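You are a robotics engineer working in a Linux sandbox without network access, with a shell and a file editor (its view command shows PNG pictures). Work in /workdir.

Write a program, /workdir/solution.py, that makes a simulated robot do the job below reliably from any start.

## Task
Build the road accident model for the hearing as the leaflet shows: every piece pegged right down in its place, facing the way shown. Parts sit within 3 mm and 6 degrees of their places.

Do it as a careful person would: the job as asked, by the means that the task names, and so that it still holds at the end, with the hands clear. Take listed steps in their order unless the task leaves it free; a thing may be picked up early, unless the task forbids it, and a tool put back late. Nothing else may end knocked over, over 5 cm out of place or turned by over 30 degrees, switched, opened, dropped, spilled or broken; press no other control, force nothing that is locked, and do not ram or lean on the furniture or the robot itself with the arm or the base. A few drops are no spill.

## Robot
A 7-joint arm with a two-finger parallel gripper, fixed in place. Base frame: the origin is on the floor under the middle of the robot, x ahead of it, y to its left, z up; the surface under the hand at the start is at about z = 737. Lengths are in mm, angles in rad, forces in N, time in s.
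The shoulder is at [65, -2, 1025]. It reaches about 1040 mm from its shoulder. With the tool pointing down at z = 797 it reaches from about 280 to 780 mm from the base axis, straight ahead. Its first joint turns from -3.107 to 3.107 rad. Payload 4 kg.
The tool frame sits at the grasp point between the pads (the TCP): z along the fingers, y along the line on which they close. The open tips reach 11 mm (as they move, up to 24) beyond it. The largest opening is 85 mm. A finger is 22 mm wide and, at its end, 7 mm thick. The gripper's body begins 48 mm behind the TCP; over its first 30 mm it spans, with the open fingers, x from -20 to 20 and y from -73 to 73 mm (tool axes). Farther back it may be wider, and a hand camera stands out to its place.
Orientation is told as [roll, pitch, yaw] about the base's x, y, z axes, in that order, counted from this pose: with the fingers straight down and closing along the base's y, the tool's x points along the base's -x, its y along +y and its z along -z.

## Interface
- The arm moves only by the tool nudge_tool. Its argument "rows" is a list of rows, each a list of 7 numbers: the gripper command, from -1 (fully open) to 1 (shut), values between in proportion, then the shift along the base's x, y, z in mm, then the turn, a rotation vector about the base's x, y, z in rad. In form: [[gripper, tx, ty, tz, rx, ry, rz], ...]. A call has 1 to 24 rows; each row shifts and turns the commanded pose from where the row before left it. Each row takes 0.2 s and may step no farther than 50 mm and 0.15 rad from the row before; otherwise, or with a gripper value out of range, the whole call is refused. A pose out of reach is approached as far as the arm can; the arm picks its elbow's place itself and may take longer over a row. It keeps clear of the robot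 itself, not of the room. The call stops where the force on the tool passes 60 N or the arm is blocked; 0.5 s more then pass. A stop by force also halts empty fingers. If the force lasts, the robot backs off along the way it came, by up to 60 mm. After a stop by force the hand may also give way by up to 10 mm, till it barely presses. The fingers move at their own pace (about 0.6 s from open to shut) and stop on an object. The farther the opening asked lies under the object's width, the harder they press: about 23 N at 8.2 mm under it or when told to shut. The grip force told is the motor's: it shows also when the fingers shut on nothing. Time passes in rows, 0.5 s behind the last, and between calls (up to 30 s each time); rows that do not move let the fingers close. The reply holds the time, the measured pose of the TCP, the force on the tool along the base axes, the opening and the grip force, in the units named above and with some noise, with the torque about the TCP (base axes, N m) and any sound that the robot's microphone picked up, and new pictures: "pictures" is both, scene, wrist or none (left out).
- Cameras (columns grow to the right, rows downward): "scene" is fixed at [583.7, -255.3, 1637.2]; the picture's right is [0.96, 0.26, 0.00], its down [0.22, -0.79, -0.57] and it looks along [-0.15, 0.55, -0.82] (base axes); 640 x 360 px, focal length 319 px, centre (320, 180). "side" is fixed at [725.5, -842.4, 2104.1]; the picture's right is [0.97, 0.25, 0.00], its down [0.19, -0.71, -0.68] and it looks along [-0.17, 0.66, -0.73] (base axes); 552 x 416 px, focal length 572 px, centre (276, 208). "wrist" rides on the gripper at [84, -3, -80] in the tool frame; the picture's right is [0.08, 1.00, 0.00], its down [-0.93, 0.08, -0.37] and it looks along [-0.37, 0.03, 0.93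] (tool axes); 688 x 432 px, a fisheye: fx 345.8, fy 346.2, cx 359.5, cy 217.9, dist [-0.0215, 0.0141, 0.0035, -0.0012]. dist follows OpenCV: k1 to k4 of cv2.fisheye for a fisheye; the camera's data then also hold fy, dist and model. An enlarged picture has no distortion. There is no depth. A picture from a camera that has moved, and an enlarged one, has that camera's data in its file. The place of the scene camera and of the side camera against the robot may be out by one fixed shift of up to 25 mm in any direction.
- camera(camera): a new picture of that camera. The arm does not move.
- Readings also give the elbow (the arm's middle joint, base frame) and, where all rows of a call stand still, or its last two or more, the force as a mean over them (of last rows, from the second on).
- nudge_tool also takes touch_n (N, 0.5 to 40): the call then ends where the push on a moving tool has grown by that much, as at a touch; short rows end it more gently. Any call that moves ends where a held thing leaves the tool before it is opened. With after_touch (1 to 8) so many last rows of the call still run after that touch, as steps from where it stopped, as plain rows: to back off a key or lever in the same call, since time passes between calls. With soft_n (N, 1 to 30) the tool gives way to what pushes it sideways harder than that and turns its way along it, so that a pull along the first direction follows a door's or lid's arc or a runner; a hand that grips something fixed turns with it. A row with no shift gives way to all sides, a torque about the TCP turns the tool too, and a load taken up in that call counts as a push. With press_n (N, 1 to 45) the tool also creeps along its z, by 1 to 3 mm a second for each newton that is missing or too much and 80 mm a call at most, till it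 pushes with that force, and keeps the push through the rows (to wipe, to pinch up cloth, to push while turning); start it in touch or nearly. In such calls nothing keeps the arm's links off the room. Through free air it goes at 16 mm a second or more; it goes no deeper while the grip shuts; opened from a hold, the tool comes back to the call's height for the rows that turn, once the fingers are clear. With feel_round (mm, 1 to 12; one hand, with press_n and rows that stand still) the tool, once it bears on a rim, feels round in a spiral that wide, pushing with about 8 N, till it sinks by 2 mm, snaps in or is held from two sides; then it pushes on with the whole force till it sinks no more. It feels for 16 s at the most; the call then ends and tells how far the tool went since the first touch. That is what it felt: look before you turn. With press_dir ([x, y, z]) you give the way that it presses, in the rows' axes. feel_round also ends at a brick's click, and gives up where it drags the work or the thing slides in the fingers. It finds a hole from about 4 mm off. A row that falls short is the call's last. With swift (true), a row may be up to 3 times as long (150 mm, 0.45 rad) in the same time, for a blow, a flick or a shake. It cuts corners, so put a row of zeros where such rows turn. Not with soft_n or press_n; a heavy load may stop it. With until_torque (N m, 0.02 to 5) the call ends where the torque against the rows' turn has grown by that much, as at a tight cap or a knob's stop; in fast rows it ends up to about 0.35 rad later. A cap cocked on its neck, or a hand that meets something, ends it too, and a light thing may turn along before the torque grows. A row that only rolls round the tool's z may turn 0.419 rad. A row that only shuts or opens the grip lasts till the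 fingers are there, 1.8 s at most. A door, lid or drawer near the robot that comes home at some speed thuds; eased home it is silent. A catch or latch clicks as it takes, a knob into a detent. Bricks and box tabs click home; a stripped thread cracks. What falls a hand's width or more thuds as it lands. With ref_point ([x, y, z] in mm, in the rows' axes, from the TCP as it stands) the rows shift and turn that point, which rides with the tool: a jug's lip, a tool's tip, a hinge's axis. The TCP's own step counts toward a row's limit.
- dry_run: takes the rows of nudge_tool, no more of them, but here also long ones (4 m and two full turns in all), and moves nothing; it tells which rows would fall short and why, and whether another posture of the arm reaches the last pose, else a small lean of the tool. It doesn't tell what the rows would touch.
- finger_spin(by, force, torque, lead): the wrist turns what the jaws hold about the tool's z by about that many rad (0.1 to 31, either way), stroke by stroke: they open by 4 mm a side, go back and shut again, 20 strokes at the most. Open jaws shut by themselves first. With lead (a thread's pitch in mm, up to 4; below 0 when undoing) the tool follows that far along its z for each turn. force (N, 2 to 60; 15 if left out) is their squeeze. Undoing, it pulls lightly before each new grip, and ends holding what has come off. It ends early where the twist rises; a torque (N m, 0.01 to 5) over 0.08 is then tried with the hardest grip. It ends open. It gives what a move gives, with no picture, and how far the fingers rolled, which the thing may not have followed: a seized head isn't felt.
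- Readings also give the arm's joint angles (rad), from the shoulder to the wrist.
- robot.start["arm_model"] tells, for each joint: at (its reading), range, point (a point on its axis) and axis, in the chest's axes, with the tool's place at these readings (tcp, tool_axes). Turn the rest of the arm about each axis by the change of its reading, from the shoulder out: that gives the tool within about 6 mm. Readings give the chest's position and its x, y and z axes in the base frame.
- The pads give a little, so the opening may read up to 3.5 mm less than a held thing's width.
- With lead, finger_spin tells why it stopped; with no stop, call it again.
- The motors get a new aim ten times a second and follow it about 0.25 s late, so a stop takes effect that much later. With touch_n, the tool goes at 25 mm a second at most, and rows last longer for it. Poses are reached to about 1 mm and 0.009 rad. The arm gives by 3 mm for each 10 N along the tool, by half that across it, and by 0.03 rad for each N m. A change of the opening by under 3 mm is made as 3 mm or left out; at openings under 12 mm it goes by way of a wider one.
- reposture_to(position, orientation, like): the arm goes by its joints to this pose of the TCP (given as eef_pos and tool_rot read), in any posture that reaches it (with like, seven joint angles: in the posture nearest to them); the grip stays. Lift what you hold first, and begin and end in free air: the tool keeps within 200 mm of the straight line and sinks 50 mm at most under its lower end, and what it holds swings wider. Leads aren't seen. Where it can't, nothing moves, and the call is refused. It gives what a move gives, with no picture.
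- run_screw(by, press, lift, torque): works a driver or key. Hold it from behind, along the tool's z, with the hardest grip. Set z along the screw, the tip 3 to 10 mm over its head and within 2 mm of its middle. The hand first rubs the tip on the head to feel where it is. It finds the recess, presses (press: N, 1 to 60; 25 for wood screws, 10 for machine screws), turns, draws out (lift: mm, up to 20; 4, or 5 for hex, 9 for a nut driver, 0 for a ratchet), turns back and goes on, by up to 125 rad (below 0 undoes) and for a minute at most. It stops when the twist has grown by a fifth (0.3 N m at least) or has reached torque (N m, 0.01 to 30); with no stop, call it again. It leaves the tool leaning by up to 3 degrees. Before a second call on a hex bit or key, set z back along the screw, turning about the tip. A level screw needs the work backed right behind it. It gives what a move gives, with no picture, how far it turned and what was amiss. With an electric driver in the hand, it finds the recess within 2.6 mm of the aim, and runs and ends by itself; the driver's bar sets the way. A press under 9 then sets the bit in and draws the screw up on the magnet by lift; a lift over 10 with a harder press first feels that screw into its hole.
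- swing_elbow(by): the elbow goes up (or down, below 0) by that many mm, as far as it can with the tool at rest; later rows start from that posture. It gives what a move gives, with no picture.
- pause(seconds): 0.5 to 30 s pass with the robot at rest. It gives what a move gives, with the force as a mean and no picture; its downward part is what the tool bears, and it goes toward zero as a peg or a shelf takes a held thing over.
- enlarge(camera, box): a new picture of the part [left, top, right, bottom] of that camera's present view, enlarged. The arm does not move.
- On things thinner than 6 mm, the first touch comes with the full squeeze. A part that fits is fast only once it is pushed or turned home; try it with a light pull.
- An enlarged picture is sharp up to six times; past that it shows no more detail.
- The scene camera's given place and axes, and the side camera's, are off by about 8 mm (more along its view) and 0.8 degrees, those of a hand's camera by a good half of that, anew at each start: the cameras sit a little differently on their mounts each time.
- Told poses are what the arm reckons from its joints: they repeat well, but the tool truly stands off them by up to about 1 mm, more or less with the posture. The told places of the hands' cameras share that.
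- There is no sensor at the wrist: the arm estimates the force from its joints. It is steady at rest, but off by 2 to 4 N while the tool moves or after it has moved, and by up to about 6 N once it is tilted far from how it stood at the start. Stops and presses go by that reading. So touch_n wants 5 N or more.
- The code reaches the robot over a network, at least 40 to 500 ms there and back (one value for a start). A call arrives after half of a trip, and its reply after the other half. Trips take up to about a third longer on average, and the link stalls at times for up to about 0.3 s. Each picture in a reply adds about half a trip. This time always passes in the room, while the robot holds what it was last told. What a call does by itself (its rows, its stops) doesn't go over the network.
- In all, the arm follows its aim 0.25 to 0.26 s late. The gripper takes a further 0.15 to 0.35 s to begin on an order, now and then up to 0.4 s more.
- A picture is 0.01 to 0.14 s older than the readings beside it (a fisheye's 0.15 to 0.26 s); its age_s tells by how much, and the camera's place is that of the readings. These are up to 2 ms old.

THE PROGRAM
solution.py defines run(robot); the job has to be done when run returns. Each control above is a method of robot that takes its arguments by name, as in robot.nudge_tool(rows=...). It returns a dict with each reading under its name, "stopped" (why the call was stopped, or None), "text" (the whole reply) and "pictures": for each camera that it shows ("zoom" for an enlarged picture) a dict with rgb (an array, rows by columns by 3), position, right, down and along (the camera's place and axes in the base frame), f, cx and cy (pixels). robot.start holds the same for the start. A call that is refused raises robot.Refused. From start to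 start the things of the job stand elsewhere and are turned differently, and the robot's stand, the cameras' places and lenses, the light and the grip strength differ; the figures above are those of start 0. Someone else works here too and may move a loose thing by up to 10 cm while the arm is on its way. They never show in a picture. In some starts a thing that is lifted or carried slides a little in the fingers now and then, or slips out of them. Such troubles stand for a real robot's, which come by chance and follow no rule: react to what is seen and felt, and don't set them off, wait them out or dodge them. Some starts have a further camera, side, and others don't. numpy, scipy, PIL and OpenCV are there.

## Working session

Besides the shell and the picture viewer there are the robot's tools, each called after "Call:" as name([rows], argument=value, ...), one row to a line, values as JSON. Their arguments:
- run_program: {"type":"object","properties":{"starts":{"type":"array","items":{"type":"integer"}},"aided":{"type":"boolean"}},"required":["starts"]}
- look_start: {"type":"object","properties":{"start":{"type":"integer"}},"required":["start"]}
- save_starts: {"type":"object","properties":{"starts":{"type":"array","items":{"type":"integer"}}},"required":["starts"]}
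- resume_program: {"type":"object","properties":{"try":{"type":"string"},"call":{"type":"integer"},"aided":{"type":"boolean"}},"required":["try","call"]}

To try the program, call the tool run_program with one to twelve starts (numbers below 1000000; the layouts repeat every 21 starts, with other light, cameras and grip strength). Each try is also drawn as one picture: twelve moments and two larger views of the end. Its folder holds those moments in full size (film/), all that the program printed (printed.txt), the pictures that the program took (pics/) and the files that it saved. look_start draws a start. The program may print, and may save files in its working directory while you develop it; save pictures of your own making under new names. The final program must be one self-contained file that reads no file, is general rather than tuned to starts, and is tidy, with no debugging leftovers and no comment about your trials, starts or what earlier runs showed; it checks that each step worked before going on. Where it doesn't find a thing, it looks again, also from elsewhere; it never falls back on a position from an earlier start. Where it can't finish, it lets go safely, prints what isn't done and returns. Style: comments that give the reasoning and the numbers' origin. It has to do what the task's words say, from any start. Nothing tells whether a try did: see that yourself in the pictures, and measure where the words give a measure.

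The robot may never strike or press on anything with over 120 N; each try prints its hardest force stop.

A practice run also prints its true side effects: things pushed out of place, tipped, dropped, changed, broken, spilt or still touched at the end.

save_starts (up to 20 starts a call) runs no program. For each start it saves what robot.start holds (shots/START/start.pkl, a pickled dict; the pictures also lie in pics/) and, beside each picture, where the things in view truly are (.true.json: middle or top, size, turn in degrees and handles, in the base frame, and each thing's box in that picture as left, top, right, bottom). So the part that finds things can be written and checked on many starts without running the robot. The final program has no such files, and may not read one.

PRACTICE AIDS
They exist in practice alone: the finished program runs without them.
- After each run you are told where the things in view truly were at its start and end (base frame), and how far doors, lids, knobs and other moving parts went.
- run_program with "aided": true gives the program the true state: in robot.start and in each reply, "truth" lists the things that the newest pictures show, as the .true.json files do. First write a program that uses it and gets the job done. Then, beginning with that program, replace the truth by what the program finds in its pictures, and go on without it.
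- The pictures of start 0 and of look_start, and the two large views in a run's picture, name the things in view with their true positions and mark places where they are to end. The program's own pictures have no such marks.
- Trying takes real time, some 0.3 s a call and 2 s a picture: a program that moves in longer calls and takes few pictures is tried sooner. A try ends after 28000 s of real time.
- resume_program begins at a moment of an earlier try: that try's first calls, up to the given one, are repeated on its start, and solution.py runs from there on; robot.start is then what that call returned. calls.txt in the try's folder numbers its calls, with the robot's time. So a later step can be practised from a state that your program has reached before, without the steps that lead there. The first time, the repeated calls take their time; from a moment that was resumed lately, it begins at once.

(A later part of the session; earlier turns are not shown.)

```bash
cd /workdir && cmp solution.py old/final_b.py && wc solution.py && ls runs | tail -14 && ls runs/026_start413 && cat meas.py && head -20 end025.txt
```

```text
 1925 12366 99854 solution.py
025_start410
025_start411
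026_start412
026_start413
026_start414
026_start415
026_start416
026_start417
026_start418
026_start419
026_start420
026_start50002
026_start700003
026_start987654
calls.txt
film
film.png
pics
printed.txt
solution.py
from lib import *
import sys
ORDER=['blue car','van','hedge','shop','traffic light','street lamp','tree','yellow car','red car','bus shelter','house','traffic light','tree']
Z={'blue car':18.5,'red car':18.5,'yellow car':18.5,'van':25.5,'hedge':22,'shop':30,'house':37,'bus shelter':27.5,'traffic light':41.5,'street lamp':56.5,'tree':45}
for line in open(sys.argv[1]):
    s,rest=line.split(':');V=np.array(rest.replace(';',' ').split(),float).reshape(14,4);b=V[0];rows=[];used=set()
    for name,v in zip(ORDER,V[1:]):
        o=[(norm((flat(*b[:2],0,b[3]*DEG)@flat(x,y,0,f*DEG)@flat(0,-{'shop':3.5,'street lamp':9}.get(n,0)))[:2,3]-v[:2]),f,k) for k,(n,x,y,f) in enumerate(LEAFLET) if n==name]
        d,f,k=min(o);used.add(k);per={'tree':1e-6,'hedge':180}.get(name,360)
        rows.append((d,abs((v[3]-b[3]-f+per/2)%per-per/2),abs(v[2]-b[2]-Z[name])))
    print(s,len(used),'worst mm, deg, z:',np.max(rows,0).round(1))
400: 500 357 751 -33;540 374 770 -105;400 442 777 147;491 482 773 -123;678 362 781 -33;487 432 793 -33;410 317 808 147;528 202 796 147;620 293 770 147;463 328 770 -23;325 336 779 147;435 522 788 -33;599 357 793 -34;578 170 796 75
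401: 519 370 740 -68;562 361 759 -140;486 496 766 112;584 477 762 -158;668 271 770 -68;551 439 782 -69;422 390 797 112;453 228 785 71;581 249 759 112;473 368 759 -58;363 453 768 112;561 542 777 -69;601 313 782 -68;475 172 785 -37
402: 503 358 755 -40;545 370 774 -112;414 455 781 139;510 484 777 -130;680 341 785 -40;602 347 797 -41;409 330 812 139;558 163 800 -145;614 281 774 140;463 334 774 -31;326 358 783 139;458 530 792 -40;499 434 797 -41;512 202 800 140
403: 515 395 748 -37;555 410 766 -109;420 486 773 143;514 521 770 -127;692 389 778 -37;506 470 789 -36;422 361 804 144;581 203 793 145;630 324 766 143;476 369 766 -26;338 384 775 143;460 563 785 -37;614 389 789 -36;533 239 793 -141
404: 471 406 759 -49;514 412 777 -121;398 514 784 131;496 529 781 -138;644 363 789 -49;479 481 800 -49;374 391 815 131;457 250 804 -77;570 312 777 131;428 388 777 -39;297 432 786 131;452 582 796 -49;568 380 800 -49;497 204 804 -67
405: 508 290 750 -51;551 294 768 -123;438 401 775 129;537 412 772 -141;678 240 780 -51;518 365 791 -51;409 279 806 129;525 88 795 55;602 193 768 129;464 274 768 -41;334 323 777 129;496 467 787 -51;603 260 791 -51;487 134 795 -111
406: 518 370 742 -47;561 377 760 -119;441 475 767 133;539 494 764 -137;692 333 772 -47;523 445 783 -46;421 353 798 133;551 169 787 117;619 280 760 133;476 351 760 -37;343 390 769 133;493 545 779 -47;615 347 783 -47;509 213 787 162
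407: 467 362 746 -65;509 356 765 -137;426 486 772 116;525 473 768 -155;621 274 776 -64;494 432 788 -65;369 375 803 115;436 161 791 -153;536 245 765 116;421 356 765 -55;306 435 774 115;497 536 783 -65;552 311 788 -66;411 215 791 -95
408: 521 396 748 -26;558 418 766 -98;411 468 773 154;496 519 770 -116;696 422 778 -26;619 408 789 -26;435 345 804 155;621 220 793 142;647 347 766 154;487 363 766 -16;349 354 775 154;436 552 785 -26;498 469 789 -26;567 246 793 -174
409: 520 290 756 -53;563 292 774 -125;454 403 781 127;554 411 778 -143;688 235 786 -53;613 257 797 -53;420 284 812 127;529 88 801 -69;610 189 774 127;475 276 774 -43;347 330 783 127;514 467 793 -52;533 365 797 -53;493 135 801 171
410: 536 337 745 -45;578 345 763 -117;455 440 770 135;553 461 767 -135;711 305 775 -45;538 413 786 -45;439 316 801 135;574 137 790 133;640 250 763 135;494 317 763 -35;360 351 772 135;505 512 782 -45;633 317 786 -45;531 180 790 134
411: 469 324 752 -60;512 321 770 -132;418 444 777 121;517 440 774 -149;630 249 782 -60;490 396 793 -60;370 329 808 121;424 173 797 -35;547 213 770 121;423 315 770 -50;303 383 779 120;484 500 789 -59;558 279 793 -59;455 121 797 19
```

View /workdir/runs/026_start413/film.png

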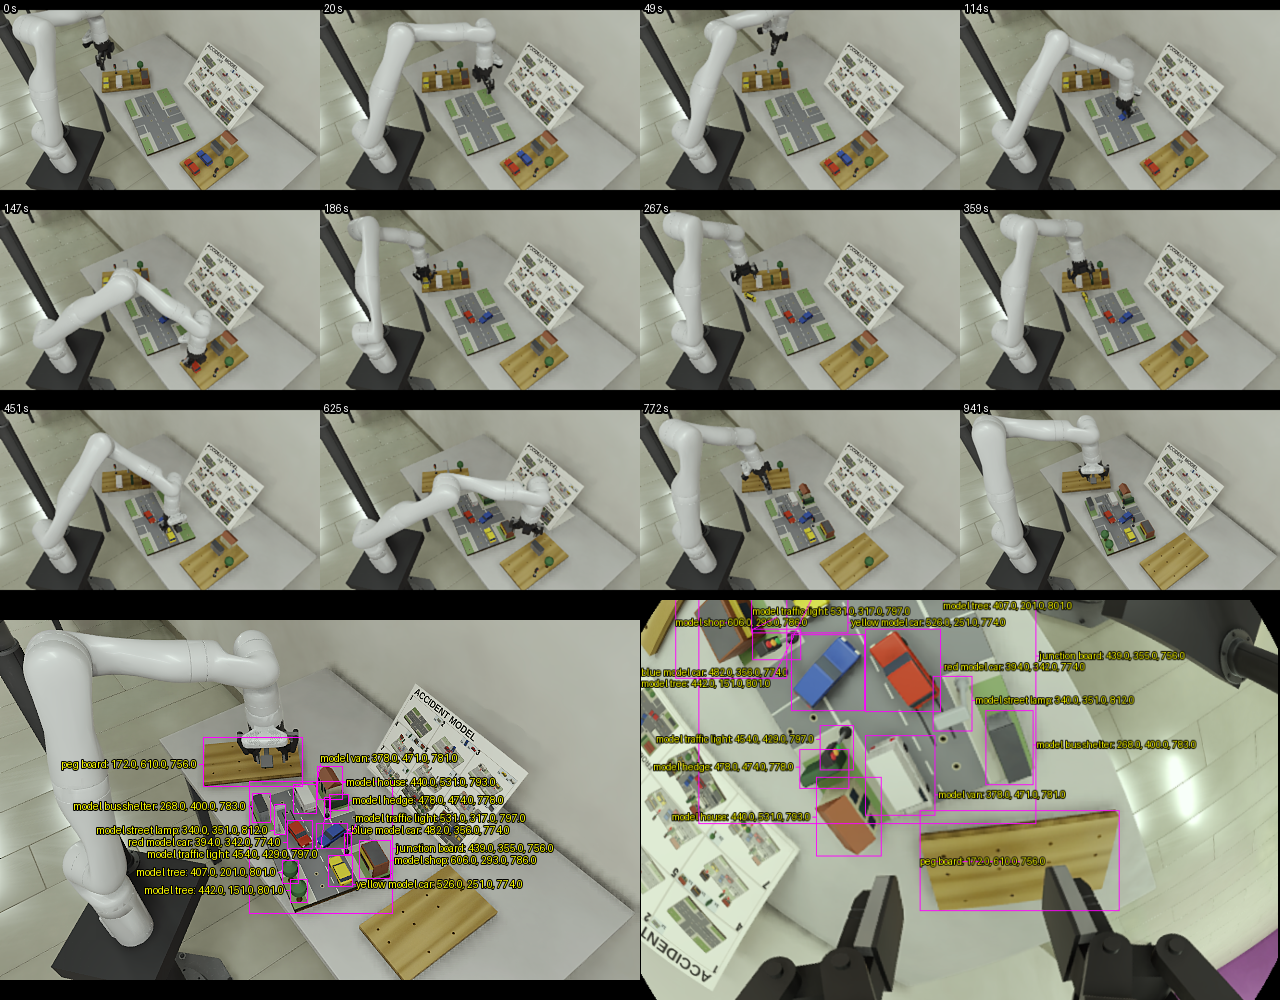

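```bash
cd /workdir && for d in runs/026_*; do cmp -s $d/solution.py solution.py && echo "== $d (same file)"; cat $d/printed.txt; done; grep -nE "open\(|np\.load|pickle|imread|imwrite|truth" solution.py
```

```text
== runs/026_start412 (same file)
The model is built.
== runs/026_start413 (same file)
yellow car: stopped in row 6: the held thing left the tool; the commanded pose is now the measured one
yellow car: stopped in row 8: the held thing left the tool; the commanded pose is now the measured one
The model is built.
== runs/026_start414 (same file)
The model is built.
== runs/026_start415 (same file)
The model is built.
== runs/026_start416 (same file)
The model is built.
== runs/026_start417 (same file)
The model is built.
== runs/026_start418 (same file)
The model is built.
== runs/026_start419 (same file)
The model is built.
== runs/026_start420 (same file)
The model is built.
== runs/026_start50002 (same file)
The model is built.
== runs/026_start700003 (same file)
The model is built.
== runs/026_start987654 (same file)
The model is built.
```

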